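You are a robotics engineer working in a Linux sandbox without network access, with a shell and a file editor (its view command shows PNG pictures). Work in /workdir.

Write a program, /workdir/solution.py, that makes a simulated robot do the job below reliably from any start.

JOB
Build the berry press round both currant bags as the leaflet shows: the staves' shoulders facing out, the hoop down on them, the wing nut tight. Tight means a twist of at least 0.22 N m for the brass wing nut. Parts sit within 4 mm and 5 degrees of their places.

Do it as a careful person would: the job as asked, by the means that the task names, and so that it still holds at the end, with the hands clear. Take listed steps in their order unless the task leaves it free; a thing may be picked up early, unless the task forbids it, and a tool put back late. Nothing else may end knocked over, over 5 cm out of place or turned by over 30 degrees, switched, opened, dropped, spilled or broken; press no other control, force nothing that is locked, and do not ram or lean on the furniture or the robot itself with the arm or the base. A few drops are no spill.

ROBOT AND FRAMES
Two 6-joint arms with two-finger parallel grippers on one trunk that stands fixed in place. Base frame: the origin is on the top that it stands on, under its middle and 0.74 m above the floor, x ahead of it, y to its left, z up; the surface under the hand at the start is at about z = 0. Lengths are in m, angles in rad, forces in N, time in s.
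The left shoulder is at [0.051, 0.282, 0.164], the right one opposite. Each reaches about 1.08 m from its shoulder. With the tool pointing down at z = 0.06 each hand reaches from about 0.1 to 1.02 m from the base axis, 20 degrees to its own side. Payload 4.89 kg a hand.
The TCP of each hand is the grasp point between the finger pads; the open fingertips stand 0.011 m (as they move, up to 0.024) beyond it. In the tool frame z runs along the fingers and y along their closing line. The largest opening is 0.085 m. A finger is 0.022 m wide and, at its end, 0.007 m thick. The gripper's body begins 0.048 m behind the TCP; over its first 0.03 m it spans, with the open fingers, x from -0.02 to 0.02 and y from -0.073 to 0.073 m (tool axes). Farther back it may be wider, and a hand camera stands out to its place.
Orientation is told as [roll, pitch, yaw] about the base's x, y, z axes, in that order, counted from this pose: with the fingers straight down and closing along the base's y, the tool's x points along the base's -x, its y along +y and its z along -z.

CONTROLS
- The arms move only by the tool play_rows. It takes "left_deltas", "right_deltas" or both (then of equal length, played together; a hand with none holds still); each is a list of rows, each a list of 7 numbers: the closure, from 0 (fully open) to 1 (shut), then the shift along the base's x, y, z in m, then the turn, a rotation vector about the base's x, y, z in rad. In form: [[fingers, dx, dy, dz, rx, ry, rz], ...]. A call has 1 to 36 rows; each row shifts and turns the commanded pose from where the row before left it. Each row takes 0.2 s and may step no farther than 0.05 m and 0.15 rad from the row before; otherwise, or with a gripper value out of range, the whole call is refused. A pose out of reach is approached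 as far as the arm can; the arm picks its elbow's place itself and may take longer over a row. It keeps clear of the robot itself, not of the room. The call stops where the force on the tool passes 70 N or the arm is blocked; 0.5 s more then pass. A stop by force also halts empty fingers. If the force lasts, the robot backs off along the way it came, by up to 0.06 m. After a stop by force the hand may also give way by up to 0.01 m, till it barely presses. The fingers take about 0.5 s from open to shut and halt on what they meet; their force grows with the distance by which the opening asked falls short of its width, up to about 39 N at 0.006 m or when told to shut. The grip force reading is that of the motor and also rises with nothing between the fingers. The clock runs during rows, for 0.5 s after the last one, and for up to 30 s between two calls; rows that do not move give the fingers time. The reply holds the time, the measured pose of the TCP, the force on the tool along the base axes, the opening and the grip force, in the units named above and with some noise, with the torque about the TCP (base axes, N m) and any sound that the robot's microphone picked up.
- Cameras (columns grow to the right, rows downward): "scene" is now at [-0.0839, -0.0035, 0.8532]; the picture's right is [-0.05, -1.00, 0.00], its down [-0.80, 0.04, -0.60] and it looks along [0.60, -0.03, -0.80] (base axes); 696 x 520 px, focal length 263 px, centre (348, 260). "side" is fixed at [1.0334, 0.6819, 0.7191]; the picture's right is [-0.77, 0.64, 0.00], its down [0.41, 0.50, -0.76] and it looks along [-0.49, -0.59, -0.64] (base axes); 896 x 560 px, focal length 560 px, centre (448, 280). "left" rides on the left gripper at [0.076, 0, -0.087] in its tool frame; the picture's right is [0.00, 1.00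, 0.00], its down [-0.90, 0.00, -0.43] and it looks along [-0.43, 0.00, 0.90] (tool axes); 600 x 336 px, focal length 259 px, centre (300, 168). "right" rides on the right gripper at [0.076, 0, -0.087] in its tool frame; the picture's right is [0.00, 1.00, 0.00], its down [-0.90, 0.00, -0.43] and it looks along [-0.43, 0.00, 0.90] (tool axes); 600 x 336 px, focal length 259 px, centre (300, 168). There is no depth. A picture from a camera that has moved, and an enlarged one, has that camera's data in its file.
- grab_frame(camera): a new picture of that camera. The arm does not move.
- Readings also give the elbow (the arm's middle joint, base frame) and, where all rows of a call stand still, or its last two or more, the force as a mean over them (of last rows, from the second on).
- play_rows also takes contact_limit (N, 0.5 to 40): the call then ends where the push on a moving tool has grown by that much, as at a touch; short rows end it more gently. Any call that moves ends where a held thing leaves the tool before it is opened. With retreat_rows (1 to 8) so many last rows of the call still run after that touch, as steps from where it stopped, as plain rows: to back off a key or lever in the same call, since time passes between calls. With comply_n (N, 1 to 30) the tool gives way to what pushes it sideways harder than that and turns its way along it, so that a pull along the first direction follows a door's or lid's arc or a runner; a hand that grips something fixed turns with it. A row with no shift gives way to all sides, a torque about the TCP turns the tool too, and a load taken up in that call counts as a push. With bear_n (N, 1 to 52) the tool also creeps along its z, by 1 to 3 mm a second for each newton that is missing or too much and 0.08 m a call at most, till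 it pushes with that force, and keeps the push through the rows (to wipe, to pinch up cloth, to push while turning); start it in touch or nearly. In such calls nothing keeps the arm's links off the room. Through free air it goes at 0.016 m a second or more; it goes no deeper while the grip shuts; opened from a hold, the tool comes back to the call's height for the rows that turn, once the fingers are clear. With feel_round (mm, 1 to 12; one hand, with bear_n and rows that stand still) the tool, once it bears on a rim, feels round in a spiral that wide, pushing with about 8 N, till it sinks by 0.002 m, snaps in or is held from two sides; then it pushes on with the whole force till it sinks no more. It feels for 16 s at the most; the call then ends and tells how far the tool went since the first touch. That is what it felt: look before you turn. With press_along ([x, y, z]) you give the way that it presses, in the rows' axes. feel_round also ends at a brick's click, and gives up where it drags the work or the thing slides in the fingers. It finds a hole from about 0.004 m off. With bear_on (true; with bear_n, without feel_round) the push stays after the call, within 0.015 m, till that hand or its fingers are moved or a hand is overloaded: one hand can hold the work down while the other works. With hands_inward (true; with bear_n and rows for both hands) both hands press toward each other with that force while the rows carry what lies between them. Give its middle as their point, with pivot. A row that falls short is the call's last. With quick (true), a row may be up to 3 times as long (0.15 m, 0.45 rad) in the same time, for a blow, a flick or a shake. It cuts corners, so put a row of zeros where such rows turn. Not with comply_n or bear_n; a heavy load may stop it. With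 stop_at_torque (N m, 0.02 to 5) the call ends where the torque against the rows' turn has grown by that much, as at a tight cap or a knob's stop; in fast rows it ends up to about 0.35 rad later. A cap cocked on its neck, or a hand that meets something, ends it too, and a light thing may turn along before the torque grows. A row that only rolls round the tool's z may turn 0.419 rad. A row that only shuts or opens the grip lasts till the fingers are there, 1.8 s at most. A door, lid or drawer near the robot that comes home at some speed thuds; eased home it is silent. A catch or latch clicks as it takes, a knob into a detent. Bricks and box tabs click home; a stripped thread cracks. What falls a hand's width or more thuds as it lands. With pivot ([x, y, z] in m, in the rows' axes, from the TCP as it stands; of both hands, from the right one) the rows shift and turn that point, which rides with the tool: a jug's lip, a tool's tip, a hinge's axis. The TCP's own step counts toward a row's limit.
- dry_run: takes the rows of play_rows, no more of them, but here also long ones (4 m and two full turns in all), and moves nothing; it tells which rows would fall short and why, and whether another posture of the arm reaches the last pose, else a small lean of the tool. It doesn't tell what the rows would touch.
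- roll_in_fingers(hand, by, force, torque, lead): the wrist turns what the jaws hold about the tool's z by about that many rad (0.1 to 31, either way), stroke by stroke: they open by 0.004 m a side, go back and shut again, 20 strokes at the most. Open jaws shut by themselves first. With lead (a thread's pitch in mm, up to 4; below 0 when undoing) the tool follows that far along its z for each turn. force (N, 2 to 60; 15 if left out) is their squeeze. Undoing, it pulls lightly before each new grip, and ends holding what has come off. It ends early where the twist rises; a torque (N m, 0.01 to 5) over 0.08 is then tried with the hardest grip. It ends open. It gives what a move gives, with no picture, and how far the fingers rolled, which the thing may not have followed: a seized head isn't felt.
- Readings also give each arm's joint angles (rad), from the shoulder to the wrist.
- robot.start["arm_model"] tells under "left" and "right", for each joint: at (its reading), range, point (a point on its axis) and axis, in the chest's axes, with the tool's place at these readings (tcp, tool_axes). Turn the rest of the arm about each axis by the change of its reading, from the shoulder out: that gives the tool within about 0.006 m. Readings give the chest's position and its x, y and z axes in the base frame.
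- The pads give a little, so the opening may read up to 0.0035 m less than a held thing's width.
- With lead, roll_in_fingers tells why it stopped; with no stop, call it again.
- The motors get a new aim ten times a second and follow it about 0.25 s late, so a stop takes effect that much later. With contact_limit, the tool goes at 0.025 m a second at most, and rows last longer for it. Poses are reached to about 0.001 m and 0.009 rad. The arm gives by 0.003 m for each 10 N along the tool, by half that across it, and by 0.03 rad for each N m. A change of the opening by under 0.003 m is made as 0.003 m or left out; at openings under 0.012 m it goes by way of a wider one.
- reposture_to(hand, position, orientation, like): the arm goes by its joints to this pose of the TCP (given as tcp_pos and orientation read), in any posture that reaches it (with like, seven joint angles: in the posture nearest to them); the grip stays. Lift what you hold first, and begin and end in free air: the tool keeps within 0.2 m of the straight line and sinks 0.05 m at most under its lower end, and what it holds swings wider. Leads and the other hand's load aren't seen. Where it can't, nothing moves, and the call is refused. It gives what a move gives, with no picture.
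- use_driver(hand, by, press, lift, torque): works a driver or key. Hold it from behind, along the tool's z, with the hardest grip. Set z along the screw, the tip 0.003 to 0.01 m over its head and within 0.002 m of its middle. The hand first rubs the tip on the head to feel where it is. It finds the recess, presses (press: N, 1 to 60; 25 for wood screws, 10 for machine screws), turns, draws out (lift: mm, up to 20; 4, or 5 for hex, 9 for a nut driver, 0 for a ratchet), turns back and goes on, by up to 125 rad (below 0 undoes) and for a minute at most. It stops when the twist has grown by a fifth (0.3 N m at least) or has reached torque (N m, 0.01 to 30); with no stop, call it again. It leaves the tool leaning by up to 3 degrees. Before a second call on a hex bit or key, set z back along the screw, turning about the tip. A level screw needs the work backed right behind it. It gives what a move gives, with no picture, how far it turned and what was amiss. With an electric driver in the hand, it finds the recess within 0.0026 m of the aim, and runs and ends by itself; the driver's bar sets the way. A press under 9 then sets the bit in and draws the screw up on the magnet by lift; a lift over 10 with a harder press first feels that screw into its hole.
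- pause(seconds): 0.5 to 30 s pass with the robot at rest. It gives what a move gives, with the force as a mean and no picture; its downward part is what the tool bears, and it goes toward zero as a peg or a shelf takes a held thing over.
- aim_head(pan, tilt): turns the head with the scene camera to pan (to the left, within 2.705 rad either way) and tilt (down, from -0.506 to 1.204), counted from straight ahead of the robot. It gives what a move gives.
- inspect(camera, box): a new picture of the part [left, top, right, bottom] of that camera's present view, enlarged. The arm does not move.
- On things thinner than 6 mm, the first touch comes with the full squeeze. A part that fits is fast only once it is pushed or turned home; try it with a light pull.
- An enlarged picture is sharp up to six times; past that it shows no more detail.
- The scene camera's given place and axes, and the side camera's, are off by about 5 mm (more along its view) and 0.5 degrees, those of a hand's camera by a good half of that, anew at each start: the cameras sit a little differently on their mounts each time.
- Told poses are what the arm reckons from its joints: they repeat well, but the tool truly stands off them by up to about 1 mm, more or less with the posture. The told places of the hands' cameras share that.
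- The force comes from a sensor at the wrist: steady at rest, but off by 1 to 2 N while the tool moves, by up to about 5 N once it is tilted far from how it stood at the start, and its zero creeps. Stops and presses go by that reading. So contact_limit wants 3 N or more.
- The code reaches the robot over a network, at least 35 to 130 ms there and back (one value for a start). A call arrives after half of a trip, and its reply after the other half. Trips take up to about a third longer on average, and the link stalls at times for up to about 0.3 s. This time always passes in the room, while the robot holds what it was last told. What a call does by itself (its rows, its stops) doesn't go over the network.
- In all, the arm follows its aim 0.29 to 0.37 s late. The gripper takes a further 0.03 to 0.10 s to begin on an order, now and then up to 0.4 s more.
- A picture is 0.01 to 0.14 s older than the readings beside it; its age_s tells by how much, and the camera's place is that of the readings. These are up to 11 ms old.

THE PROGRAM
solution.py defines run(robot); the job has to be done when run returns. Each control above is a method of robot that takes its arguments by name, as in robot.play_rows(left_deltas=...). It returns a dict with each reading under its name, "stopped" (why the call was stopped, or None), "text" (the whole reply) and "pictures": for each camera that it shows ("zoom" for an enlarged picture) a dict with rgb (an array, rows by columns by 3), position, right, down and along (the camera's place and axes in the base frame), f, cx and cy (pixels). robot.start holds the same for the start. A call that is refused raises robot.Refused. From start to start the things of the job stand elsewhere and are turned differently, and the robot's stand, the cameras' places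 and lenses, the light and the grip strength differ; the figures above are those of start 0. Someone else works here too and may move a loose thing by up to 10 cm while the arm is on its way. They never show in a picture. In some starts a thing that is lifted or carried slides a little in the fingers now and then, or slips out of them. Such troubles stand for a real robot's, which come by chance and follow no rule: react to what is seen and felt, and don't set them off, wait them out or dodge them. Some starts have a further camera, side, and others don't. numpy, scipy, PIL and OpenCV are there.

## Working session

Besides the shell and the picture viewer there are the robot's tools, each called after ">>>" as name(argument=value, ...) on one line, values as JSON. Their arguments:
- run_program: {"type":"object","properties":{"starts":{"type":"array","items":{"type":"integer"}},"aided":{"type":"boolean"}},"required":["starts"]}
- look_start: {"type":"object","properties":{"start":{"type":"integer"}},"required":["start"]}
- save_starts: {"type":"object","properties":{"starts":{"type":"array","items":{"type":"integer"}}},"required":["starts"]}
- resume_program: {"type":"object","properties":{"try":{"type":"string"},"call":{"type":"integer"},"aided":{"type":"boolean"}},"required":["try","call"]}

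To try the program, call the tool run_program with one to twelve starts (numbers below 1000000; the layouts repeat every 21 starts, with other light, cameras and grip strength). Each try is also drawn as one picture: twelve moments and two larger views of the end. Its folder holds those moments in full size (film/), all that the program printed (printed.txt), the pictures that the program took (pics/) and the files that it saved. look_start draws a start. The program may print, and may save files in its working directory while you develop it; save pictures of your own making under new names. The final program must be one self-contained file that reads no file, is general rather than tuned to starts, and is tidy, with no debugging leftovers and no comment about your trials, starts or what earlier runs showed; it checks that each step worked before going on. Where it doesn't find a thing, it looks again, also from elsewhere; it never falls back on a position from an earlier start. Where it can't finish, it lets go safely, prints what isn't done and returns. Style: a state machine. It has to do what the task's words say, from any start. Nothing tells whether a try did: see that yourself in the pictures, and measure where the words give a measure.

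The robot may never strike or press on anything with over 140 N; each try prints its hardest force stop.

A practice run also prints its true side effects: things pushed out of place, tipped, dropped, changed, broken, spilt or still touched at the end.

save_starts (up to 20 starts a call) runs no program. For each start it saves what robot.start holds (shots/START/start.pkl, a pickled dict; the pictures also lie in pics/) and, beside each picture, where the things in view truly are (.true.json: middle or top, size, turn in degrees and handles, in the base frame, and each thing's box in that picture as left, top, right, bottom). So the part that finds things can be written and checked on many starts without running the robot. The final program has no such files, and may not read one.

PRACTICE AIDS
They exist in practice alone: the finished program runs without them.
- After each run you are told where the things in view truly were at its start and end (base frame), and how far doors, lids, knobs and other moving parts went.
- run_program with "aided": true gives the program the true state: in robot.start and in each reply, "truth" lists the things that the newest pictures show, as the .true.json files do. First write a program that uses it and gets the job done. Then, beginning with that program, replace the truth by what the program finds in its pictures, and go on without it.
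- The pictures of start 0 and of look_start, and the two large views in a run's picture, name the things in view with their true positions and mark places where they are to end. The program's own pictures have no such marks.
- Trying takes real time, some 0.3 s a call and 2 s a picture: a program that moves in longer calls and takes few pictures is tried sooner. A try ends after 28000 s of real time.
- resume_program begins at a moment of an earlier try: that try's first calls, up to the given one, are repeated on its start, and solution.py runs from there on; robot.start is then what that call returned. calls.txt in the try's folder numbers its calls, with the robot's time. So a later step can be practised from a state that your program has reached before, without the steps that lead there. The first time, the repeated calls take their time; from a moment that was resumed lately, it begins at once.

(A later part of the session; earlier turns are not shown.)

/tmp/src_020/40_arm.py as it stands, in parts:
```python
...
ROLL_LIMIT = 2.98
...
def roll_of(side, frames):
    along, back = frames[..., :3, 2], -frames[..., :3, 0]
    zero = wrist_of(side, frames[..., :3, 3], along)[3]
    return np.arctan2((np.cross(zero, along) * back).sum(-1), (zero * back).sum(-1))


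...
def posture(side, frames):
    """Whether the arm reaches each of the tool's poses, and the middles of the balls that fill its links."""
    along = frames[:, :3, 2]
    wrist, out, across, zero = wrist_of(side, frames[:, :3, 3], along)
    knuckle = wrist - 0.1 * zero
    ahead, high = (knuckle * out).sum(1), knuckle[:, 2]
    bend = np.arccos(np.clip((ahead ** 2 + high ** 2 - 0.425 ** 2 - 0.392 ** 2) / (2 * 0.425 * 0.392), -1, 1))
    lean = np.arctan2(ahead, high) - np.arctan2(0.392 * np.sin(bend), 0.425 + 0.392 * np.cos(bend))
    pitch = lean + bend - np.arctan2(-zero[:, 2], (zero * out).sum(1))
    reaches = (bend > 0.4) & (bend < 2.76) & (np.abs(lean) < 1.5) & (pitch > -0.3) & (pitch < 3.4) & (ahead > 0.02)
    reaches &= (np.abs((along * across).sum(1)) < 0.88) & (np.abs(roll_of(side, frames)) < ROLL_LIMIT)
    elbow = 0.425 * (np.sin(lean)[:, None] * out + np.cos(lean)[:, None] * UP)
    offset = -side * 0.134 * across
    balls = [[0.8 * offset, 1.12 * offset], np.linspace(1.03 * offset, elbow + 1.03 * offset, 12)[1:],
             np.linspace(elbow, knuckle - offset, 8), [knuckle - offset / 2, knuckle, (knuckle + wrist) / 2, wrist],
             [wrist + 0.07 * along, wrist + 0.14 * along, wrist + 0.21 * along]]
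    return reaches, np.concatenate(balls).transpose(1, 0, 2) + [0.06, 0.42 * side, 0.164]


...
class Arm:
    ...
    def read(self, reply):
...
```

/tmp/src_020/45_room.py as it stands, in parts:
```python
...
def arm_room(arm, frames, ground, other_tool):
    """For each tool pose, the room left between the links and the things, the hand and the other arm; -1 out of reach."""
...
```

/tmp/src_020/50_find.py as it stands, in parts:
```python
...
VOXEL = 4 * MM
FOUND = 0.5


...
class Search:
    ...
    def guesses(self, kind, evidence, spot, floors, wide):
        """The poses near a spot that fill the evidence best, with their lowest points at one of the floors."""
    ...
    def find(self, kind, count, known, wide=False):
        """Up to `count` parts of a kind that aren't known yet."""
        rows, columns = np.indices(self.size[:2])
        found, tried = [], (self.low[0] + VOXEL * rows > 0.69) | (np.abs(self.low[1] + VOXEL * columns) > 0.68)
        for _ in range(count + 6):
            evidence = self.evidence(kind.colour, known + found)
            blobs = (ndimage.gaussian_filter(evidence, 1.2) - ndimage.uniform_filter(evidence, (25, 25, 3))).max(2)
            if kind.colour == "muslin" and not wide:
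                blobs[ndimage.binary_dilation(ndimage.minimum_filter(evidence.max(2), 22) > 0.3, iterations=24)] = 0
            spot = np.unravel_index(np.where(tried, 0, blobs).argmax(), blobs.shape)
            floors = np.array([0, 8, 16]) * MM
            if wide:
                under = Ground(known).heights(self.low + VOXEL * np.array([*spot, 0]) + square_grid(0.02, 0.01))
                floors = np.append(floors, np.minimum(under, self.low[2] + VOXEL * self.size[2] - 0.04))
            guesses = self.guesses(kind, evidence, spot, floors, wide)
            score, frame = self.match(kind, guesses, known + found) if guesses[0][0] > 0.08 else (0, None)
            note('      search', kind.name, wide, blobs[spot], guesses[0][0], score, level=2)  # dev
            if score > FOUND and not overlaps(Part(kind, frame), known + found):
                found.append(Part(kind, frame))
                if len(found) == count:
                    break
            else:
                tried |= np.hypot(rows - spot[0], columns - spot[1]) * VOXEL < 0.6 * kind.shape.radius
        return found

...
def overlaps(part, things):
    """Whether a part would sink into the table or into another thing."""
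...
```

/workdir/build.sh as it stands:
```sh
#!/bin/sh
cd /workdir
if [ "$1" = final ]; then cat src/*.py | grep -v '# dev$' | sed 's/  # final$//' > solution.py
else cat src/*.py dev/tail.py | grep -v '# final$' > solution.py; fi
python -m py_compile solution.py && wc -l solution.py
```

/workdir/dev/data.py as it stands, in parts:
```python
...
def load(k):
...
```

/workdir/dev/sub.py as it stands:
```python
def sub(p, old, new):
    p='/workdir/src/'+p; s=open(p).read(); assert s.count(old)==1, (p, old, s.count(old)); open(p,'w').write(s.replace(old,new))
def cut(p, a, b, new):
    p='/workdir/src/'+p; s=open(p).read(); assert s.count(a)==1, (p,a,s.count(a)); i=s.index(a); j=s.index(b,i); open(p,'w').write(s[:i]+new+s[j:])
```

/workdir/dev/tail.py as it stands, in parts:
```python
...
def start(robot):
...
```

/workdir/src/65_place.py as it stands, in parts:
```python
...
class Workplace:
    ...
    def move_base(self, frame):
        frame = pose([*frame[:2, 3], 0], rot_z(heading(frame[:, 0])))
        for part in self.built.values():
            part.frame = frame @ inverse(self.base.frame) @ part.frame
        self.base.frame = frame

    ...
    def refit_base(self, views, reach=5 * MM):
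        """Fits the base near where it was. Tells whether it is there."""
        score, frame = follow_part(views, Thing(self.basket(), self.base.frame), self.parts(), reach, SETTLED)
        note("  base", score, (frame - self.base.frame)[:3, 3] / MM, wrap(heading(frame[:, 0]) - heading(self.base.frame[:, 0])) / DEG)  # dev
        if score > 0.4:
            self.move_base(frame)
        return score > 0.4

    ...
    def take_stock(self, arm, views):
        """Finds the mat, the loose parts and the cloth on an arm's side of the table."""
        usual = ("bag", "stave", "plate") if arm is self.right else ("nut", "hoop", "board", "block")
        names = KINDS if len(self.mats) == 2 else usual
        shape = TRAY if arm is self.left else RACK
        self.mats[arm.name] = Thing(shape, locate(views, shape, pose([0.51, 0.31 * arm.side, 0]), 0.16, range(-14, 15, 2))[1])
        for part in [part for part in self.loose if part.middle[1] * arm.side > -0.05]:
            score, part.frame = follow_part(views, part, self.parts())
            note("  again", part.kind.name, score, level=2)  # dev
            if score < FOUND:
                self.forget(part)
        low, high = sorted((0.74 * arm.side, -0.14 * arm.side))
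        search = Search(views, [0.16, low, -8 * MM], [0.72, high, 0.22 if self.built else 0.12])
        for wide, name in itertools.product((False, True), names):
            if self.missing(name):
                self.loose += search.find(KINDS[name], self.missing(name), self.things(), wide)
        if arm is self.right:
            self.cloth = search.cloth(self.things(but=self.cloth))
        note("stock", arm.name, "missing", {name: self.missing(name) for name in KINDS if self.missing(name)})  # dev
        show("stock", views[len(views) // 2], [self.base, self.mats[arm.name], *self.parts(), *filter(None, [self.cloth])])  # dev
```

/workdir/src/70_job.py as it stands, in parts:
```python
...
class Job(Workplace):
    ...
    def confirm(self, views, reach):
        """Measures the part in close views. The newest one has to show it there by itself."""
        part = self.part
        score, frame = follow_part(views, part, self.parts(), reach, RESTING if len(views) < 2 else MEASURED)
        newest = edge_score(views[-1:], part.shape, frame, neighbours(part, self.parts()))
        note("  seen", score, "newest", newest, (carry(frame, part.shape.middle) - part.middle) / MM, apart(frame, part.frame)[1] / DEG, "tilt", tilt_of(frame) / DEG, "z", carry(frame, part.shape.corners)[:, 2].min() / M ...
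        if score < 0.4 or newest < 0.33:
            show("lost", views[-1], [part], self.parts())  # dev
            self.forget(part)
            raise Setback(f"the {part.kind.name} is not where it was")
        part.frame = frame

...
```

```bash
cd /workdir && cat src/30_fit.py dev/tail.py dev/ck.py dev/lg.sh dev/plansim.py dev/dropsim.py
```

```text
# ---------------------------------------------------------------- pictures and edge fits

CONTRAST = np.vstack([np.full(3, 1 / 3), np.sqrt(2) * (np.eye(3) - 1 / 3)]).astype(np.float32)


class View:
    """A picture with its camera's place. `hand` lists the (shape, pose) of the fingers in it."""

    def __init__(self, picture, mount=np.eye(4), hand=()):
        self.rgb = np.ascontiguousarray(picture["rgb"])
        axes = np.column_stack([picture["right"], picture["down"], picture["along"]])
        self.told = pose(picture["position"], Rotation.from_matrix(axes).as_matrix())
        self.camera = self.told @ mount
        self.f = picture["f"]
        self.centre = np.array([picture["cx"], picture["cy"]]) - 0.5
        self.size = np.array(self.rgb.shape[1::-1])
        self.hand = list(hand)
        self._blurred, self._responses = {}, {}

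    @property
    def eye(self):
        return self.camera[:3, 3]

    def local(self, points):
        return (points - self.eye) @ self.camera[:3, :3]

    def project(self, points):
        local = self.local(points)
        return self.centre + self.f * local[..., :2] / np.maximum(local[..., 2:], 1e-3)

    def rays(self, pixels):
        flat = (np.asarray(pixels, float) - self.centre) / self.f
        return np.concatenate([flat, np.ones_like(flat[..., :1])], -1) @ self.camera[:3, :3].T

    def on_level(self, pixels, z):
        rays = self.rays(pixels)
        return self.eye + rays * ((z - self.eye[2]) / np.minimum(rays[..., 2:], -1e-6))

    def holds(self, pixels, border=0):
        return ((pixels >= border) & (pixels <= self.size - 1 - border)).all(-1)

    def tones(self, step):
        """The picture on a scale that gives dark and bright edges like weight."""
        if step not in self._blurred:
            image = np.log(self.rgb.astype(np.float32) + 40)
            self._blurred[step] = cv2.GaussianBlur(image, (0, 0), 0.7 * step)
        return self._blurred[step]

    def responses(self, spread):
        """For eight edge directions: how well an edge near each pixel runs that way (0 to 255)."""
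        if spread not in self._responses:
            step = 1 if spread < 4 else 2
            slopes = [cv2.Sobel(self.tones(step), cv2.CV_32F, *order, scale=step / 8) for order in ((1, 0), (0, 1))]
            across, down = (cv2.transform(slope, CONTRAST) for slope in slopes)
            xx, xy, yy = (np.einsum("ijk,ijk->ij", a, b) for a, b in ((across, across), (across, down), (down, down)))
            along = [np.sqrt(np.abs(xx * c * c + xy * (2 * c * s) + yy * s * s)) for c, s in circle(1, 16)[:8].tolist()]
            disc = cv2.getStructuringElement(cv2.MORPH_ELLIPSE, (2 * spread + 1,) * 2)
            clear = [np.maximum(along[k] - 1.5 * along[k - 4], 0) for k in range(8)]
            self._responses[spread] = np.stack([cv2.dilate((255 * c / (c + 0.02)).astype(np.uint8), disc) for c in clear])
        return self._responses[spread]

    def unhidden(self, points, others=()):
        free = np.ones(len(points), bool)
        rays = unit(points - self.eye)
        for shape, frame in (*self.hand, *others):
            middle = carry(frame, shape.middle) - self.eye
            near = np.flatnonzero(free & (middle @ middle - (rays @ middle) ** 2 < shape.radius ** 2))
            if len(near):
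                back = inverse(frame)
                free[near] = ~shape.hides(carry(back, self.eye), carry(back, points[near] - 1.5 * MM * rays[near]))
        return free


def sample(image, pixels):
    pixels = pixels.astype(np.float32)
    return cv2.remap(image, pixels[..., 0], pixels[..., 1], cv2.INTER_LINEAR, borderMode=cv2.BORDER_REPLICATE)


class Edges:
    """The edge points of a posed shape in one view, each matched to a step in the picture."""

    FULL = 0.035

    def __init__(self, view, shape, frame, others=()):
        index = shape.seen_from(carry(inverse(frame), view.eye))
        points = carry(frame, shape.points[index])
        keep = view.holds(view.project(points), 3)
        keep[keep] = view.unhidden(points[keep], others)
        self.view, self.index, self.own = view, index[keep], shape.points[index[keep]]
        self.tangents = shape.tangents[self.index]

    def _project(self, frame):
        points = carry(frame, self.own)
        pixels = self.view.project(points)
        along = self.view.project(points + MM * self.tangents @ frame[:3, :3].T) - pixels
        self.scale = self.view.local(points)[:, 2] / self.view.f
        self.share = np.clip(np.linalg.norm(along, axis=1) * self.scale / MM, 0, 1)
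        self.normal = unit(along)[:, ::-1] * [1, -1]
        return points, pixels, unit(along)

    def sweep(self, frame, shifts, slack, most=120):
        """The summed edge response for each of many shifts of the pose, and the most it could be."""
        points = self._project(frame)[0]
        every = len(points) // most + 1
        maps = self.view.responses(int(np.clip(round(slack / np.median(self.scale)), 0, 6)))
        way = np.round(heading(self.normal[::every].T) * 8 / np.pi).astype(int) % 8
        pixels = np.clip(self.view.project(points[::every] + shifts[:, None]) + 0.5, 0, self.view.size - 1).astype(int)
        share = self.share[::every] * every
        return maps[way, pixels[..., 1], pixels[..., 0]] @ share / 255, share.sum()

    def match(self, frame, reach):
        """Looks for each point's step within `reach` (m) across its edge."""
        view, (_, pixels, along) = self.view, self._project(frame)
        span = max(reach / np.median(self.scale), 1.5)
        step = 1 if span < 12 else 2 if span < 24 else 3
        offsets = step * np.arange(-int(span / step) - 3, int(span / step) + 4)
        line = pixels[:, None] + offsets[:, None] * self.normal[:, None]
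        profile = sum(sample(view.tones(step), line + k * step * along[:, None]) for k in (-1.5, 0, 1.5)) / 3
        slope = np.linalg.norm((profile[:, 2:] - profile[:, :-2]) @ CONTRAST.T, axis=2) / 2
        before, peak, after = slope[:, :-2], slope[:, 1:-1], slope[:, 2:]
        worth = (peak >= before) * (peak > after) * peak / (peak + self.FULL)
        worth *= np.exp(-0.7 * (offsets[2:-2] / span) ** 2)
        best = np.arange(len(pixels)), worth.argmax(1)
        between = (before[best] - after[best]) / np.minimum(2 * (before[best] - 2 * peak[best] + after[best]), -1e-9)
        self.found = pixels + (offsets[2:-2][best[1]] + step * np.clip(between, -0.5, 0.5))[:, None] * self.normal
        self.strength = np.clip(peak[best] / self.FULL, 0, 1) * (worth[best] > 0)

    def misses(self, frame):
        """How far each point lies from its step (m), and how that changes as the point moves."""
        view, points = self.view, carry(frame, self.own)
        local = view.local(points)
        miss = ((view.project(points) - self.found) * self.normal).sum(1) * self.scale
        inward = -(self.normal * local[:, :2]).sum(1) / local[:, 2]
        return points, miss, np.column_stack([self.normal, inward]) @ view.camera[:3, :3].T

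    def weights(self, miss, reach):
        limit = np.maximum(reach, 1.5 * self.scale)
        return self.share * self.strength ** 2 * np.clip(1 - (miss / limit) ** 2, 0, 1) ** 2

    def agreement(self, frame):
        miss = self.misses(frame)[1]
        return self.strength * np.exp(-0.5 * (miss / np.maximum(0.5 * MM, 0.8 * self.scale)) ** 2)


def nudged(frame, middle, step):
    """The pose after a small shift and a small turn about `middle`."""
    change = turn(step[3:])
    return pose(middle + step[:3] + change @ (frame[:3, 3] - middle), change @ frame[:3, :3])


def visible_edges(views, shape, frame, others):
    edges = [Edges(view, shape, frame, others) for view in views]
    return [each for each in edges if len(each.own) > 5]


def edge_score(views, shape, frame, others=()):
    """The share of the shape's visible edges that the pictures bear out."""
    edges = visible_edges(views, shape, frame, others)
    for each in edges:
        each.match(frame, 1.2 * MM)
    return sum(each.share @ each.agreement(frame) for each in edges) / (sum(each.share.sum() for each in edges) + 10)


def square_grid(reach, step, axes=np.eye(3)):
    ticks = step * np.arange(-round(reach / step), round(reach / step) + 1)
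    return np.array(list(itertools.product(ticks, ticks))) @ axes[:, :2].T


def slide(views, shape, frame, shifts, slack, others=()):
    """Tries the pose at each shift. Gives the best one's score and pose."""
    total, most = np.zeros(len(shifts)), 10.0
    for edges in visible_edges(views, shape, frame, others):
        response, share = edges.sweep(frame, shifts, slack)
        total, most = total + response, most + share
    return total.max() / most, shifted(frame, shifts[total.argmax()])


LOOSE = np.array([20 * MM] * 3 + [20 * DEG] * 3)
FLAT = np.array([20 * MM, 20 * MM, 0.05 * MM, 0.05 * DEG, 0.05 * DEG, 20 * DEG])


def fit(views, shape, frame, others=(), reaches=(4, 2.5, 1.5, 1, 1), give=LOOSE, axes=np.eye(3)):
    """Draws the pose onto the pictures' edges. `give` tells how far it may stray, along `axes`."""
    start, start_middle = frame, carry(frame, shape.middle)
    prior = np.kron(np.eye(2), axes.T) / np.asarray(give)[:, None]
    looked_from, edges = None, []
    for reach in np.array(reaches) * MM:
        if looked_from is None or apart(frame, looked_from)[0] > 2 * MM or apart(frame, looked_from)[1] > 2 * DEG:
            looked_from, edges = frame, visible_edges(views, shape, frame, others)
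        if not edges:
            break
        for each in edges:
            each.match(frame, reach)
        for _ in range(2):
            middle = carry(frame, shape.middle)
            strayed = np.concatenate([middle - start_middle, turn_vector(frame[:3, :3] @ start[:3, :3].T)])
            normal, right = prior.T @ prior, -prior.T @ prior @ strayed
            for each in edges:
                points, miss, rate = each.misses(frame)
                rows = np.hstack([rate, np.cross(points - middle, rate)])
                weight = each.weights(miss, 1.3 * reach) / np.maximum(reach, each.scale) ** 2
                normal += rows.T @ (rows * weight[:, None])
                right -= rows.T @ (miss * weight)
            frame = nudged(frame, middle, np.linalg.solve(normal, right))
    return frame


def calibrate(views, shape, frame, others=()):
    """Fits the pose of a shape that stands level together with the error of the camera's mount."""
    prior = 1 / np.concatenate([FLAT, [3 * MM] * 3, [0.4 * DEG] * 3]) ** 2
    mount = np.eye(4)
    for view in views:
        view.camera = view.told
    for coarse, reach in ((18, 2), (6, 1.5), (0, 1.5), (0, 1), (0, 1)):
        edges = visible_edges(views, shape, frame, others)
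        for each in edges:
            shifts = square_grid(coarse * MM, MM, each.view.camera[:3, :3])
            each.match(slide([each.view], shape, frame, shifts, 0.7 * MM, others)[1] if coarse else frame, reach * MM)
        for _ in range(3):
            normal, right = np.diag(prior), np.zeros(12)
            right[6:] = -prior[6:] * np.concatenate([mount[:3, 3], turn_vector(mount[:3, :3])])
            for each in edges:
                points, miss, rate = each.misses(frame)
                own_rate = rate @ each.view.camera[:3, :3]
                rows = np.hstack([rate, np.cross(points - frame[:3, 3], rate),
                                  -own_rate, -np.cross(each.view.local(points), own_rate)])
                weight = each.weights(miss, 1.5 * (reach + coarse) * MM) / (2 * MM) ** 2
                normal += rows.T @ (rows * weight[:, None])
                right -= rows.T @ (miss * weight)
            step = np.linalg.solve(normal, right)
            frame = nudged(frame, frame[:3, 3], step[:6] * [1, 1, 0, 0, 0, 1])
            mount = mount @ pose(step[6:9], turn(step[9:]))
            for view in views:
                view.camera = view.told @ mount
    return frame, mount


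# ---- dev helpers
import os, pickle, time, json, signal, traceback
def _dog(*a): raise SystemExit('watchdog')
np.set_printoptions(precision=2, suppress=True, linewidth=200)
CALLS, SHOWN, T0 = [0], [0], time.time()
def _fmt(v):
    if isinstance(v, (float, np.floating)): return f"{v:.3g}" if abs(v) < 100 else f"{v:.1f}"
    if isinstance(v, np.ndarray): return "[" + " ".join(_fmt(float(round(x, 3 if np.abs(v).max() < 0.8 else 1))) for x in v.ravel()) + "]"
    return str(v)
def note(*a, level=1):
    line = " ".join(_fmt(v) for v in a)
    with open("log.txt", "a") as f: f.write(f"{CALLS[0]:4d} {time.time() - T0:5.0f} {line}\n")
    if level == 0: print(line)
def show(name, view, things, others=()):
    im = view.rgb.copy(); its = items(things); occl = its + items([o for o in others if o not in things])
    for shape, frame in its:
        e = Edges(view, shape, frame, [o for o in occl if o[1] is not frame and o[0] is not BASE and o[0] is not RACK and o[0] is not TRAY])
        if len(e.own):
            for u, v in view.project(carry(frame, e.own)): cv2.circle(im, (int(u * 16), int(v * 16)), 10, (0, 255, 0), -1, cv2.LINE_AA, 4)
    cv2.imwrite(f"o{CALLS[0]:04d}_{name}.jpg", im[..., ::-1])
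class Counting:
    def __init__(self, robot): self._r = robot
    def __getattr__(self, name):
        v = getattr(self._r, name)
        if not callable(v) or isinstance(v, type): return v
        def call(*a, **k):
            CALLS[0] += 1
            signal.alarm(0)
            r = v(*a, **k)
            signal.alarm(400)
            if CALLS[0] > 2200 or time.time() - T0 > 5400: raise SystemExit("watchdog: too long")
            return r
        return call
_NAMES = {id(globals()[n]): n for n in "BASE RACK TRAY LEAFLET BEHIND".split()}
class _P(pickle.Pickler):
    def persistent_id(self, o):
        if isinstance(o, type) and o.__module__ == Job.__module__ and globals().get(o.__name__) is o: return ("global", o.__name__)
        if isinstance(o, Kind): return ("kind", o.name)
        if isinstance(o, Shape):
            if id(o) in _NAMES: return ("global", _NAMES[id(o)])
            for k in KINDS.values():
                if k.shape is o: return ("shape", k.name)
        if isinstance(o, Counting): return ("robot", "")
def checkpoint(job, tag=""):
    for t in job.things() + job.parts(): t._drawn_at, t._patches = None, {}
    with open(f"ck{CALLS[0]:04d}{tag}.pkl", "wb") as f: _P(f).dump(job.__dict__)
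    note("checkpoint", tag, len(job.built))
def start(robot):
    proxy = Counting(robot); signal.signal(signal.SIGALRM, _dog)
    if robot.start.get("clock", 1) == 0:
        job = Job(proxy); return job, job.begin
    path, state = open("/workdir/dev/resume.txt").read().split()[:2]
    class U(pickle.Unpickler):
        def persistent_load(self, p):
            return {"kind": lambda: KINDS[p[1]], "shape": lambda: KINDS[p[1]].shape, "global": lambda: globals()[p[1]], "robot": lambda: proxy}[p[0]]()
        def find_class(self, m, n):
            return globals()[n] if n in ("Arm", "Thing", "Part", "Shape", "Solid", "Transfer", "Grasp", "View") else super().find_class(m, n)
    job = Job.__new__(Job); job.__dict__.update(U(open(path, "rb")).load())
    CALLS[0] = int(os.path.basename(path)[2:6])
    if os.path.exists("/workdir/dev/exp.py"): exec(open("/workdir/dev/exp.py").read(), globals())
    return job, getattr(job, state) if hasattr(job, state) else (lambda: globals()[state](job))
import sys
src=open('/workdir/solution.py').read()
exec(compile(src,'solution.py','exec'))
def load_ck(path):
    class U(pickle.Unpickler):
        def persistent_load(self, p):
            return {"kind": lambda: KINDS[p[1]], "shape": lambda: KINDS[p[1]].shape, "global": lambda: globals()[p[1]], "robot": lambda: None}[p[0]]()
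    job = Job.__new__(Job); job.__dict__.update(U(open(path, "rb")).load()); return job
def note(*a,level=1): print(" ".join(_fmt(v) for v in a))
import glob, re
def run_views(d):
    """call number -> View (with mount and hand), from a run folder"""
    rows={}; last=0
    for l in open(d+'/log.txt'):
        m=re.match(r'\s*(\d+)\s+\d+     (left|right) \d+ .* w ([\d.]+)',l)
        if m: rows[int(m[1])]=(m[2],float(m[3]))
        last=int(l.split()[0])
    pics=sorted((f for f in glob.glob(d+'/pics/*.json') if not os.path.basename(f).startswith('000')),key=lambda f:int(os.path.basename(f).split('_')[0]))
    first=min(rows); calls=[c for c in range(first,last+1) if c not in rows]
    job=load_ck(sorted(glob.glob(d+'/ck*.pkl'))[0])
    table=dict(zip(calls,pics))
    def get(c):
        f=table[c]; p=json.load(open(f)); p={k:np.array(v) if isinstance(v,list) else v for k,v in p.items()}
        p['rgb']=cv2.imread(f[:-4]+'png')[...,::-1]
        name,w=rows[max(r for r in rows if r<c)]
        v=View(p,getattr(job,name).mount)
        tool=v.told@inverse(pose(LENS,np.column_stack([Y_AXIS,np.cross(SIGHT,Y_AXIS),SIGHT])))
        v.hand=[(fingers(round(w)),tool)]; v.tool=tool
        return v
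    return get
_l=open('/workdir/dev/lib.py').read(); exec(_l[_l.index('def overlay'):])
sys.path.insert(0,'/workdir/dev')
from mont import mont
#!/bin/sh
# usage: lg.sh run from to [all]
f=$(ls -d /workdir/runs/$1*/log.txt | head -1)
if [ -n "$4" ]; then awk -v a=$2 -v b=$3 '$1>=a && $1<=b' $f | cut -c1-230; else grep -v "^ *[0-9]* *[0-9]*     " $f | grep -v checkpoint | awk -v a=$2 -v b=$3 '$1>=a && $1<=b' | cut -c1-190; fi
exec(open('/workdir/dev/ck.py').read())
exec(open('/workdir/dev/data.py').read().split('\n',1)[1])
import copy
_note=note
def note(*a,level=1): pass
def checkpoint(*a): pass
def fresh(run,k):
    d=glob.glob(f'/workdir/runs/{run}_start{k}')[0]; job=load_ck(sorted(glob.glob(d+'/ck*.pkl'))[0])
    for t in [job.behind,job.leaflet,job.base,*job.mats.values(),*job.loose]: t.soft=1
    for p in job.loose: p.parked=False; p.failed_grasps=[]
    if isinstance(job.cloth,list):
        job.cloth=None
        D=load(k if k!=1 else 18); S=Search(D['views']['right'],[0.2,-0.74,-0.008],[0.72,0.14,0.12]); job.cloth=S.cloth(job.things())
    offset = carry(job.leaflet.frame, [-0.115, 0, 0.215])[1]
    if abs(offset)>0.01: job.leaflet.frame=shifted(job.leaflet.frame,-offset*Y_AXIS)
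    return job
def step(job):
    job.choose(); p,tr=job.part,job.transfer
    p.frame=tr.goal; p.parked=tr.slot is None
    if tr.slot is not None:
        p.frame=job.base.frame@PLACES[p.kind.name][tr.slot]; job.forget(p); job.built[p.kind.name,tr.slot]=p
    return f"{p.kind.name[:3]}{'' if tr.slot is None else tr.slot}{job.arm.name[0].upper()}{'' if tr.slot is not None else '>%d'%(tilt_of(tr.goal)/DEG)}:{tr.merit:.1f}"
if __name__=='__main__':
  for k in map(int,sys.argv[2:]):
    job=fresh(sys.argv[1],k); t=time.time(); out=[]
    try:
        while ('nut',0) not in job.built: out.append(step(job))
    except Exception as e: out.append(repr(e))
    print(k,round(time.time()-t),' '.join(out))
import sys; args=sys.argv[1:]; sys.argv=['x']; __name__='t'
exec(open('/workdir/dev/plansim.py').read())
rng=np.random.default_rng(int(args[0]))
def stable(kind):
    sh=kind.shape; cloud=rng.uniform(sh.corners.min(0),sh.corners.max(0),(200000,3)); com=cloud[sh.distance(cloud)<0].mean(0)
    hull=Solid(sh.corners); out=[]
    for pl in hull.planes:
        foot=com-(com@pl[:3]+pl[3])*pl[:3]
        others=hull.planes[np.abs(hull.planes-pl).max(1)>1e-6]
        if (others[:,:3]@foot+others[:,3]).max()<-1e-6:
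            on=hull.corners[np.abs(hull.corners@pl[:3]+pl[3])<1e-6]; R=levelling(-pl[:3]) if pl[2]<0.999 else rot_x(np.pi)
            h2=ConvexHull((on@R.T)[:,:2]); edge=-(h2.equations[:,:2]@(R@foot)[:2]+h2.equations[:,2]).max(); h=-(com@pl[:3]+pl[3])
            out.append((np.arctan2(edge,h),R))
    return [(a,R) for a,R in out if a>7*DEG]
for name in args[2:]:
    kind=KINDS[name]; job=fresh('017',int(args[1]))
    for n in KINDS:
        if n==name: break
        for slot in job.open_slots(n):
            p=next(p for p in job.loose if p.kind.name==n); job.forget(p); p.frame=job.base.frame@PLACES[n][slot]; job.built[n,slot]=p
    for slot in job.open_slots(name)[1:]:
        p=next(p for p in job.loose if p.kind.name==name); job.forget(p); p.frame=job.base.frame@PLACES[name][slot]; job.built[name,slot]=p
    p=next(p for p in job.loose if p.kind.name==name); job.forget(p); loose0=[(q,q.frame) for q in job.loose]; built0=dict(job.built)
    side=-1 if name in('bag','stave','plate') else 1
    seen=[]
    for a,R in stable(kind):
        if any(abs(R[2,2]-s[2])<0.02 and abs(abs(R[2,0])-abs(s[0]))<0.3 and abs(R[2,1]-s[1])<0.5 for s in seen): continue
        seen.append(R[2]); res=[]
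        for trial in range(3):
            job.loose=[q for q,f in loose0]; job.built=dict(built0); job.transfers=0
            for q,f in loose0: q.frame=f; q.parked=False
            g=Ground(job.things())
            for _ in range(200):
                f=shifted(standing(kind.shape,rot_z(rng.uniform(0,6.3))@R),[rng.uniform(0.33,0.62),job.base.frame[1,3]+side*rng.uniform(0.1,0.45),0])
                h=g.heights(carry(f,kind.shape.skin))
                if np.ptp(h)<MM and h.max()<0.01: break
            p=Part(kind,shifted(f,UP*h.max())); job.loose.append(p); out=[]
            try:
                while job.open_slots(name) and len(out)<8: out.append(step(job))
            except Exception as e: out.append('FAIL')
            res.append(f"({f[0,3]:.2f},{f[1,3]:.2f}) "+' '.join(out))
        print(name,'up',R[2].round(2),'stab',round(a/DEG),' | '.join(res),flush=True)
```

```bash
cd /workdir && grep -n "search\|stock" runs/020_start15/log.txt | head -50; sh dev/lg.sh 020_start15 320 365 all
```

```text
29:  52    76       search bag False 0.627 0.521 0.659
30:  52    79       search bag False 0.582 0.552 0.628
31:  52    82       search stave False 0.714 0.655 0.624
32:  52    85       search stave False 0.697 0.58 0.732
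33:  52    87       search stave False 0.693 0.633 0.646
34:  52    89       search stave False 0.693 0.547 0.755
35:  52    92       search stave False 0.674 0.533 0.744
36:  52    95       search stave False 0.652 0.587 0.627
37:  52    97       search stave False 0.643 0.558 0.652
38:  52   100       search stave False 0.63 0.566 0.595
39:  52   103       search stave False 0.631 0.492 0.668
40:  52   106       search stave False 0.611 0.531 0.629
41:  52   109       search plate False 0.658 0.457 0.773
42:  52   109 stock right missing {'hoop': 1, 'board': 2, 'block': 2, 'nut': 1}
58:  91   149       search nut False 0.598 0.537 0.484
59:  91   150       search nut False 0.429 0.537 0.484
60:  91   152       search nut False 0.167 0.519 0.484
61:  91   154       search nut False 0.0473 0.458 0.485
62:  91   154       search nut False 0.0224 0.0779 0
63:  91   156       search nut False 0.0174 0.489 0.484
64:  91   157       search nut False 0.0134 0.537 0.484
65:  91   160       search hoop False 0.648 0.252 0.623
66:  91   162       search board False 0.598 0.456 0.605
67:  91   163       search board False 0.582 0.483 0.816
68:  91   165       search block False 0.661 0.652 0.764
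69:  91   166       search block False 0.634 0.574 0.624
70:  91   170       search nut True 0.598 0.537 0.484
71:  91   175       search nut True 0.429 0.537 0.484
72:  91   178       search nut True 0.167 0.519 0.484
73:  91   180       search nut True 0.0757 0.458 0.331
74:  91   182       search nut True 0.0702 0.537 0.484
75:  91   183       search nut True 0.0673 0.157 0.247
76:  91   185       search nut True 0.0489 0.418 0.484
77:  91   185 stock left missing {'nut': 1}
89: 116   217       search nut False 0.589 0.574 0.524
90: 116   217 stock left missing {}
 320   503     right 20 {'contact_limit': 6} at [392.4 -34.7 135.3] roll 1.51 F [0.2 2.6 -0.4] T [-0.3 0.13 0.12] w 12.2 stopped in row 20 (right hand): the force on the tool changed by as much as was asked; the commanded pose now
 320   503   lowered [0.3 -0.3 0.8] [0.2 2.6 -0.4] [-0.3 0.13 0.12] True
 321   504     right 3 {} at [392.4 -34.7 135.2] roll 1.51 F [0.7 2.3 -0.9] T [-0.25 0.11 0.1] w 22 None
 322   504     right 6 {'contact_limit': 8} at [391.7 -34.9 164.6] roll 1.5 F [0.3 1.9 -1.8] T [-0.16 0.07 0.05] w 22 None
 324   505     right 4 {} at [392.4 -34.4 194.9] roll 1.5 F [0.7 2.2 -1.6] T [-0.2 0.12 0.09] w 22 None
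 325   506     right 5 {} at [354.0 -48.7 194.9] roll 1.5 F [1.3 2.4 -1.7] T [-0.22 0.21 0.11] w 22 None
 326   507   base 0.67 [-0.378 0.105 0.263] 0.105
 327   507   seen 0.784 newest 0.741 [-0.183 -0.095 0.705] 0.0657 tilt 0.00824 z 30.7
 327   507   misfit 0.753 0.0405
 327   507 checkpoint  9
 327   510 == stave 1 right [0.475 -0.369 0.058] merit 0.792 16 10 give 0 t 606.7
 328   511     right 3 {} at [354.1 -48.7 194.9] roll 1.5 F [1.3 2.4 -1.6] T [-0.23 0.21 0.12] w 28.1 None
 329   514     right 31 {} at [521.7 -362.3 213.6] roll -1.57 F [-1 -1.6 0.9] T [0.26 -0.13 0.03] w 28.1 None
 330   514   seen 0.672 newest 0.672 [-0.233 0.002 -0.02] 0.468 tilt 0.119 z 10
 331   515     right 6 {} at [472.3 -362.6 152.6] roll -1.57 F [-1 -1.9 0.7] T [0.3 -0.14 0.02] w 28.1 None
 332   516     right 4 {'contact_limit': 8} at [471.8 -361.8 143.8] roll -1.58 F [-0.6 -2.2 0.7] T [0.34 -0.08 0.02] w 27.7 None
 333   516   seen 0.749 newest 0.811 [-0.11 -0.087 -0.707] 0.179 tilt 0.0948 z 9.32
 334   517     right 4 {} at [471.2 -361.8 142.2] roll -1.58 F [-0.6 -1.7 0.8] T [0.28 -0.09 0.02] w 28.1 None
 335   518     right 8 {'contact_limit': 6} at [471.5 -362.5 113.1] roll -1.58 F [-1.1 -1.6 0.8] T [0.26 -0.15 0.04] w 27.7 None
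 336   519     right 3 {} at [471.3 -362.5 113.2] roll -1.58 F [-1.1 -1.7 1.3] T [0.26 -0.09 0.03] w 12.2 None
 336   519   gripped 0.2 39 [-1.1 -1.7 1.3]
 337   520     right 5 {'contact_limit': 20} at [472.1 -362.5 132.7] roll -1.58 F [-0.9 -1.4 0.5] T [0.23 -0.12 0.01] w 12.2 None
 337   520 no route right [0.494 -0.052 0.25]
 337   521 no route right [0.494 -0.052 0.25]
 337   521 !! Setback there is no way for the right arm
 338   522     right 3 {'contact_limit': 15} at [471.8 -362.4 144.1] roll -1.58 F [-0.9 -2 -0.1] T [0.28 -0.12 0.02] w 12.2 None
 339   533     right 16 {} at [521.7 -269.5 131.9] roll -1.79 F [-1.1 -1.7 0.8] T [0.29 -0.15 0.04] w 12.2 None
 340   535   in hand 0.839 0.786 [0.007 -0.371 0.251] [-0.023 0.158 0.196] 12.2
 341   536     right 4 {} at [521.7 -269.5 131.9] roll -1.79 F [-1.1 -1.7 0.6] T [0.28 -0.15 0.04] w 12.2 None
 342   537     right 3 {'contact_limit': 8} at [522.1 -268.7 118.0] roll -1.78 F [-0.3 -1.7 0.5] T [0.26 -0.05 0] w 12.2 None
 343   538     right 9 {'contact_limit': 6} at [522.1 -268.5 112.9] roll -1.78 F [-0.7 -2.2 1.9] T [0.28 -0.1 0.02] w 12.2 stopped in row 9 (right hand): the force on the tool changed by as much as was asked; the commanded pose no
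 343   538   lowered [0 0.6 0.9] [-0.7 -2.2 1.9] [0.28 -0.1 0.02] True
 344   539     right 3 {} at [522.1 -268.5 112.9] roll -1.78 F [-0.6 -1.3 0.7] T [0.21 -0.08 0.03] w 22 None
 345   540     right 7 {'contact_limit': 8} at [522.3 -268.6 143.2] roll -1.78 F [-0.6 -1.2 0.6] T [0.18 -0.08 -0.01] w 22 None
 347   541     right 4 {} at [522.0 -268.8 150.9] roll -1.78 F [-1.2 -1.4 -0.1] T [0.19 -0.15 0.03] w 22 None
 348   542     right 6 {} at [562.3 -267.8 173.2] roll -1.77 F [-1.1 -1.9 0.5] T [0.28 -0.15 0.02] w 22 None
 349   542   seen 0.8 newest 0.733 [0.3 -0.5 1.1] 0.639 tilt 0.175 z 8.99
 349   542 checkpoint  9
 349   545 == stave 1 right [0.411 -0.425 0.056] merit 0.792 16 10 give 0 t 652.2
 350   546     right 3 {} at [563.3 -267.8 173.1] roll -1.77 F [-1.1 -1.7 0.5] T [0.25 -0.14 0.02] w 28.1 None
 351   549     right 36 {} at [363.1 -433.4 211.2] roll 2.36 F [0.9 2 -1.1] T [-0.2 0.13 0.06] w 28.1 None
 352   550   seen 0.758 newest 0.758 [0.171 0.31 0.064] 1.09 tilt 0.128 z 8.09
 353   551     right 6 {} at [413.3 -431.3 150.8] roll 2.25 F [0.7 1.4 -0.8] T [-0.15 0.09 0.06] w 28.1 None
 354   551     right 4 {'contact_limit': 8} at [414.2 -432.4 140.8] roll 2.26 F [0.9 1.7 -0.5] T [-0.19 0.14 0.08] w 27.7 None
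 355   552   seen 0.793 newest 0.806 [-0.5 -1.1 1.6] 0.446 tilt 0.165 z 9.71
 356   553     right 4 {} at [412.7 -433.4 143.7] roll 2.24 F [0.9 1.8 -0.7] T [-0.19 0.13 0.05] w 28.1 None
 357   554     right 8 {'contact_limit': 6} at [413.5 -432.9 112.8] roll 2.23 F [0.6 1.4 -0.5] T [-0.16 0.09 0.06] w 27.7 None
 358   555     right 3 {} at [413.5 -432.9 112.8] roll 2.23 F [0.7 1 -0.6] T [-0.11 0.09 0.07] w 12.2 None
 358   555   gripped 0.2 39.4 [0.7 1 -0.6]
 359   556     right 6 {'contact_limit': 20} at [413.1 -432.6 133.4] roll 2.23 F [0.6 2 -1.8] T [-0.19 0.08 0.04] w 12.2 None
 360   563     right 36 {} at [472.6 -154.7 249.0] roll -1.57 F [-0.8 0.7 -1] T [-0.1 -0.09 0.04] w 12.2 None
 361   565     right 14 {} at [494.8 -51.7 249.0] roll -2.98 F [-1.1 -0.2 -0.9] T [0.01 -0.14 0.01] w 12.2 None
 362   567   in hand 0.83 0.776 [0.3 -0.26 0.705] [-0.229 0.302 0.171] 12.2
 363   568   base 0.704 [-0.152 -0.059 -0.093] -0.0758
 364   569     right 4 {} at [494.8 -52.7 250.5] roll -2.97 F [-0.6 0 -1] T [-0.02 -0.06 0.01] w 12.2 None
 365   572     right 20 {'contact_limit': 8} at [495.0 -52.1 153.7] roll -2.98 F [-0.9 0.1 -0.6] T [-0.02 -0.11 0.02] w 12.2 None
```

```bash
cd /workdir && python -c "
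import pickle
s=pickle.load(open('shots/0/start.pkl','rb'))
for j in s['arm_model']['right']['joints'] if 'joints' in s['arm_model']['right'] else s['arm_model']['right']: print(j)
print(s['arm_model']['right'].keys() if hasattr(s['arm_model']['right'],'keys') else '')
"; grep -n "ROLL_LIMIT\|posture(\|arm_room(" src/*.py; cat dev/sub.py
```

```text
at
range
point
axis
slides
tcp
tool_axes
dict_keys(['at', 'range', 'point', 'axis', 'slides', 'tcp', 'tool_axes'])
src/40_arm.py:6:ROLL_LIMIT = 2.98
src/40_arm.py:35:def posture(side, frames):
src/40_arm.py:45:    reaches &= (np.abs((along * across).sum(1)) < 0.88) & (np.abs(roll_of(side, frames)) < ROLL_LIMIT)
src/45_room.py:87:def arm_room(arm, frames, ground, other_tool):
src/45_room.py:89:    reaches, balls = posture(arm.side, frames)
src/45_room.py:92:    other = np.linalg.norm(balls[:, :, None] - posture(-arm.side, other_tool[None])[1][0], axis=3) - BALLS[:, None] - BALLS
src/45_room.py:110:        room = arm_room(arm, np.array([start, *frames]), ground, arm.other.pose)
src/60_plan.py:119:            index = index[arm_room(arm, lifted, ground, arm.other.parking) > 0]
src/65_place.py:153:            if arm.side * (2 * frame[1, 3] + shift[1]) <= 0.02 and arm_room(arm, tools, behind, arm.other.pose).min() > 0:
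src/65_place.py:154:                room = (behind.distance(posture(arm.side, tools)[1]) - BALLS).min()
def sub(p, old, new):
    p='/workdir/src/'+p; s=open(p).read(); assert s.count(old)==1, (p, old, s.count(old)); open(p,'w').write(s.replace(old,new))
def cut(p, a, b, new):
    p='/workdir/src/'+p; s=open(p).read(); assert s.count(a)==1, (p,a,s.count(a)); i=s.index(a); j=s.index(b,i); open(p,'w').write(s[:i]+new+s[j:])
```

```bash
cd /workdir && python -c "
import pickle
s=pickle.load(open('shots/0/start.pkl','rb'))
print(s['arm_model']['right']['range'], s['arm_model']['right']['at'])
"; grep -h "roll -2.9[5-9]\|roll 2.9[5-9]" runs/0[12]*/log.txt | cut -c1-150 | head -8
```

```text
[[-2.96706, 2.96706], [-1.65806, 1.95477], [0.0, 0.0], [0.03491, 2.86234], [-1.15192, 4.76475], [-2.96706, 2.96706], [-3.05433, 3.05433]] [0.10908, -0.05882, 0.0, 1.56923, 1.51006, 1.57045, 0.10926]
 282   307     right 10 {} at [586.6 -474.3 212.7] roll 2.97 F [0.2 -0.6 -0.8] T [0.13 0.09 -0.03] w 27.6 None
 586   639     left 6 {} at [494.3 364.0 77] roll 2.98 F [0.4 0.1 -0.2] T [-0.01 0.08 0.01] w 40 None
 587   640     left 4 {'contact_limit': 8} at [494.1 365.0 69.5] roll 2.97 F [0.1 -0.6 0.1] T [0.11 -0.02 -0.01] w 40 None
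 589   641     left 4 {} at [493.1 362.8 69.4] roll 2.98 F [0.3 -0.3 0.1] T [0.03 0.05 0.01] w 40 None
 590   643     left 8 {'contact_limit': 6} at [493.3 363.4 38.6] roll 2.98 F [0.3 -0.7 0] T [0.1 0.03 0.01] w 40 None
 591   644     left 3 {} at [493.3 363.4 38.6] roll 2.98 F [0.4 -0.8 0.1] T [0.1 0.06 0.01] w 24 None
 592   645     left 5 {'contact_limit': 20} at [493.4 363.5 58.4] roll 2.97 F [0 -0.3 -1.1] T [0.06 0.02 0] w 24 None
 420   579     right 6 {} at [647.5 -447.2 152.1] roll 2.95 F [0 -0.2 0.5] T [0.01 -0.01 0.01] w 28 None
```

```bash
cd /workdir && python - <<'E'
exec(open('dev/sub.py').read())
sub('40_arm.py','ROLL_LIMIT = 2.98\n','ROLL_LIMIT, LEEWAY = 2.92, 0.06\n')
sub('40_arm.py','''def posture(side, frames):
    """Whether the arm reaches each of the tool's poses, and the middles of the balls that fill its links."""
''','''def posture(side, frames, leeway=0.0):
    """Whether the arm reaches each of the tool's poses, and the middles of the balls that fill its links.

    Plans stay a little inside the joints' ranges; `leeway` (rad) gives that back for the moves themselves.
    """
''')
cut('40_arm.py','    reaches = (bend > 0.4)','    elbow = 0.425','''    reaches = (bend > 0.4 - leeway) & (bend < 2.757 + leeway / 4) & (np.abs(lean) < 1.5) & (ahead > 0.02)
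    reaches &= (np.abs(pitch - 1.55) < 1.85 + leeway) & (np.abs((along * across).sum(1)) < 0.88 + leeway / 2)
    reaches &= np.abs(roll_of(side, frames)) < ROLL_LIMIT + leeway
''')
sub('45_room.py','def arm_room(arm, frames, ground, other_tool):','def arm_room(arm, frames, ground, other_tool, leeway=0.0):')
sub('45_room.py','posture(arm.side, frames)\n','posture(arm.side, frames, leeway)\n')
sub('45_room.py','ground, arm.other.pose)\n','ground, arm.other.pose, LEEWAY)\n')
sub('50_find.py','FOUND = 0.5\n','FOUND, STILL_THERE = 0.5, 0.4\n')
sub('50_find.py','''            if score > FOUND and not overlaps(''','''            sure = score > (STILL_THERE if guesses[0][0] > 0.43 else FOUND)
            if sure and not overlaps(''')
sub('65_place.py','            if score < FOUND:\n','            if score < STILL_THERE:\n')
sub('65_place.py','''        if score > 0.4:
            self.move_base(frame)
        return score > 0.4''','''        if score > STILL_THERE:
            self.move_base(frame)
        return score > STILL_THERE''')
sub('70_job.py','if score < 0.4 or newest','if score < STILL_THERE or newest')
E
grep -h "search" runs/0[12]*/log.txt | awk '$7>0.43 && $8>0.38 && $8<0.5' | head -40; ./build.sh
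```

```text
 143   239       search bag True 0.593 0.46 0.429
 143   241       search bag True 0.586 0.46 0.429
  53    74       search stave False 0.619 0.565 0.496
  91   149       search nut False 0.598 0.537 0.484
  91   150       search nut False 0.429 0.537 0.484
  91   152       search nut False 0.167 0.519 0.484
  91   154       search nut False 0.0473 0.458 0.485
  91   156       search nut False 0.0174 0.489 0.484
  91   157       search nut False 0.0134 0.537 0.484
  91   170       search nut True 0.598 0.537 0.484
  91   175       search nut True 0.429 0.537 0.484
  91   178       search nut True 0.167 0.519 0.484
  91   182       search nut True 0.0702 0.537 0.484
  53    86       search stave False 0.614 0.529 0.485
  53   124       search stave True 0.615 0.522 0.49
 142   276       search stave False 0.589 0.521 0.458
 142   277       search stave False 0.559 0.476 0.468
 142   278       search stave False 0.154 0.431 0.47
 142   281       search stave True 0.589 0.52 0.454
 142   283       search stave True 0.559 0.476 0.468
2178 solution.py
```

```bash
cd /workdir && grep -l "search bag True 0.593" runs/0[12]*/log.txt | while read f; do echo $f; awk '$1>=100 && $1<=175' $f | grep -v "right [0-9]\|left [0-9]" | cut -c1-150 | head -40; done
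```

```text
runs/017_start1/log.txt
 117   170   base 0.901 [-0.504 -0.254 0.157] 0.05
 117   174   again nut 0.67
 117   175   again hoop 0.775
 117   175   again board 0.819
 117   175   again board 0.776
 117   175   again block 0.854
 117   175   again block 0.765
 117   176       search bag False 0.628 0.303 0.387
 117   177       search bag False 0.599 0.31 0.387
 117   178       search bag False 0.595 0.338 0.245
 117   179       search bag False 0.558 0.218 0.241
 117   180       search bag False 0.546 0.31 0.383
 117   181       search bag False 0.541 0.26 0.396
 117   181       search bag False 0.537 0.338 0.245
 117   184       search bag True 0.628 0.285 0.38
 117   186       search bag True 0.599 0.291 0.38
 117   188       search bag True 0.595 0.322 0.276
 117   191       search bag True 0.558 0.232 0.256
 117   193       search bag True 0.546 0.291 0.38
 117   195       search bag True 0.541 0.257 0.436
 117   197       search bag True 0.537 0.322 0.276
 117   197 stock left missing {'bag': 1}
 143   222   base 0.793 [2.1 1.3 0.3] -0.049
 143   226   again bag 0.552
 143   226   again stave 0.623
 143   226   again stave 0.624
 143   226   again stave 0.572
 143   226   again stave 0.619
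 143   226   again stave 0.782
 143   226   again stave 0.757
 143   226   again stave 0.754
 143   226   again stave 0.662
 143   226   again stave 0.55
 143   226   again stave 0.603
 143   226   again plate 0.786
 143   228       search bag False 0.63 0.339 0.348
 143   228       search bag False 0.62 0.308 0.306
 143   229       search bag False 0.598 0.339 0.348
 143   229       search bag False 0.593 0.436 0.371
 143   230       search bag False 0.586 0.436 0.371
```

```bash
cd /workdir && f=runs/017_start1/log.txt; awk '$1>=85 && $1<=93' $f | cut -c1-170; awk '$1>=143 && $1<=215' $f | grep -v "right [0-9]\|left [0-9]\|again" | cut -c1-150 | tail -42; ls runs/017_start1/o0[01]*
```

```text
  85   135     left 17 {} at [439.7 7.9 299.5] roll -0.915 F [0.1 0.3 -0.5] T [-0.08 0.02 0.01] w 85.3 None
  87   137     left 12 {} at [498.4 -80.5 292.9] roll -1.7 F [0.4 0.3 -0.7] T [-0.04 0.08 0.01] w 85.3 None
  89   140     left 34 {} at [442.2 -105.7 294.2] roll 2.09 F [0.5 0 0.2] T [-0.03 0.07 0] w 85.3 None
  91   142     left 20 {} at [523.0 7.5 279.7] roll 0.122 F [0.8 0.3 0.9] T [-0.06 0.03 -0.01] w 85.3 None
  92   143 mount left 6 [0.3 1.8 -0.6] [-0.244 0.07 0.374] 0.885 [0.44 -0.059] 89.1
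  92   149       search nut False 0.585 0.573 0.644
  92   150       search hoop False 0.659 0.248 0.799
  92   151       search board False 0.598 0.5 0.809
  92   152       search board False 0.57 0.467 0.814
  92   152       search block False 0.677 0.683 0.731
  92   153       search block False 0.656 0.637 0.778
  92   153 stock left missing {'bag': 1}
  93   157     left 16 {} at [525.3 489.2 345.6] roll -0.496 F [1 -0.2 0.4] T [0.01 0.12 -0.05] w 85.3 None
 143   231       search bag False 0.526 0.247 0.328
 143   231       search bag False 0.519 0.101 0.288
 143   233       search bag True 0.63 0.342 0.348
 143   235       search bag True 0.62 0.309 0.34
 143   237       search bag True 0.598 0.342 0.355
 143   239       search bag True 0.593 0.46 0.429
 143   241       search bag True 0.586 0.46 0.429
 143   243       search bag True 0.526 0.242 0.375
 143   245       search bag True 0.526 0.465 0.58
 143   245 stock right missing {}
 143   245 checkpoint  0
 143   248 == bag 0 right [0.663 -0.199 0.04] merit 0.903 16 10 t 229.6
 146   258   seen 0.844 [0.464 0.439 -0.096] 0.763 tilt 20.6 z 1.08
 149   260   seen 0.844 [0.08 0.074 0.289] 0.221 tilt 20.5 z 1.34
 152   262   gripped -0.5 21 [0.9 -0.4 -0.1]
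 156   272   in hand 0.815 0.779 [0.8 -1 -0.1] [0.076 0.104 0.746] 41.5
 157   273   base 0.824 [-0.513 -0.301 0.052] -0.0591
 161   281   lowered [0.3 -0.4 2.3] [0.1 -0.3 -1.6] [0.05 0.01 0] True
 167   287   base 0.871 [0.31 0.068 0.194] 0.0346
 168   288   seen 0.741 [1.7 0.2 2.2] 2.44 tilt 0.152 z 32.2
 168   288   misfit 2.29 2.47
 168   288 checkpoint  1
 168   291 == stave None right [0.467 -0.355 0.057] merit 0.966 10 10 t 310.4
 171   296   seen 0.8 [-1 -0.1 -0.1] 0.368 tilt 0.747 z 9.1
 174   298   seen 0.848 [0.336 -0.137 -0.411] 0.136 tilt 0.624 z 8.71
 177   300   gripped 0 21.2 [1 -0.8 -0.3]
 180   306   in hand 0.867 0.821 [-0.9 0 0.8] [0.396 0.607 0.464] 30
 183   310   lowered [0.4 -0.6 1] [0.9 -0.8 0.4] [0.1 -0.01 0.03] True
 189   313   seen 0.929 [-0.37 -0.078 0.091] 0.676 tilt 0.177 z 0.0477
 189   313 checkpoint  1
 189   315 == bag 1 right [0.513 -0.333 0.043] merit 0.384 16 3 t 352.0
 192   318   seen 0.587 [-0.268 0.747 0.19] 0.99 tilt 0.247 z 8.34
 195   320   seen 0.688 [0.2 -0.7 1.4] 0.511 tilt 0.325 z 9.69
 198   322   gripped -2.7 21 [0.3 -0.8 0.4]
 201   327   in hand 0.762 0.691 [-0.583 0.309 0.702] [-0.9 -0 -1.4] 38.7
 202   328   base 0.862 [-0.242 -0.002 -0.005] 0.0329
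 206   337   lowered [0.4 -1.1 1.7] [-0.8 -0.5 -1.9] [0.01 -0.09 -0.04] True
 212   341   base 0.847 [-0.1 0.104 0.174] -0.037
 213   342   seen 0.716 [-0.6 -0.4 2.4] 1.79 tilt 0.196 z 32.2
 213   342   misfit 2.89 1.83
 213   342 checkpoint  2
 213   342 == stave 0 right [0.345 -0.221 0.049] merit 0.792 16 10 t 400.6
runs/017_start1/o0054_stock.jpg
runs/017_start1/o0092_stock.jpg
runs/017_start1/o0117_stock.jpg
runs/017_start1/o0143_stock.jpg
runs/017_start1/o0149_approach.jpg
runs/017_start1/o0156_held.jpg
runs/017_start1/o0157_base.jpg
runs/017_start1/o0167_base.jpg
runs/017_start1/o0168_put.jpg
runs/017_start1/o0174_approach.jpg
runs/017_start1/o0180_held.jpg
runs/017_start1/o0189_put.jpg
runs/017_start1/o0195_approach.jpg
```

```bash
cd /workdir && python - <<'E'
exec(open('dev/sub.py').read())
sub('50_find.py','''            sure = score > (STILL_THERE if guesses[0][0] > 0.43 else FOUND)
            if sure and not overlaps(''','''            own_colour = guesses[0][0] > 0.43 and kind.colour != "muslin"
            if score + 0.06 * own_colour > FOUND and not overlaps(''')
E
./build.sh
```

```text
2178 solution.py
```

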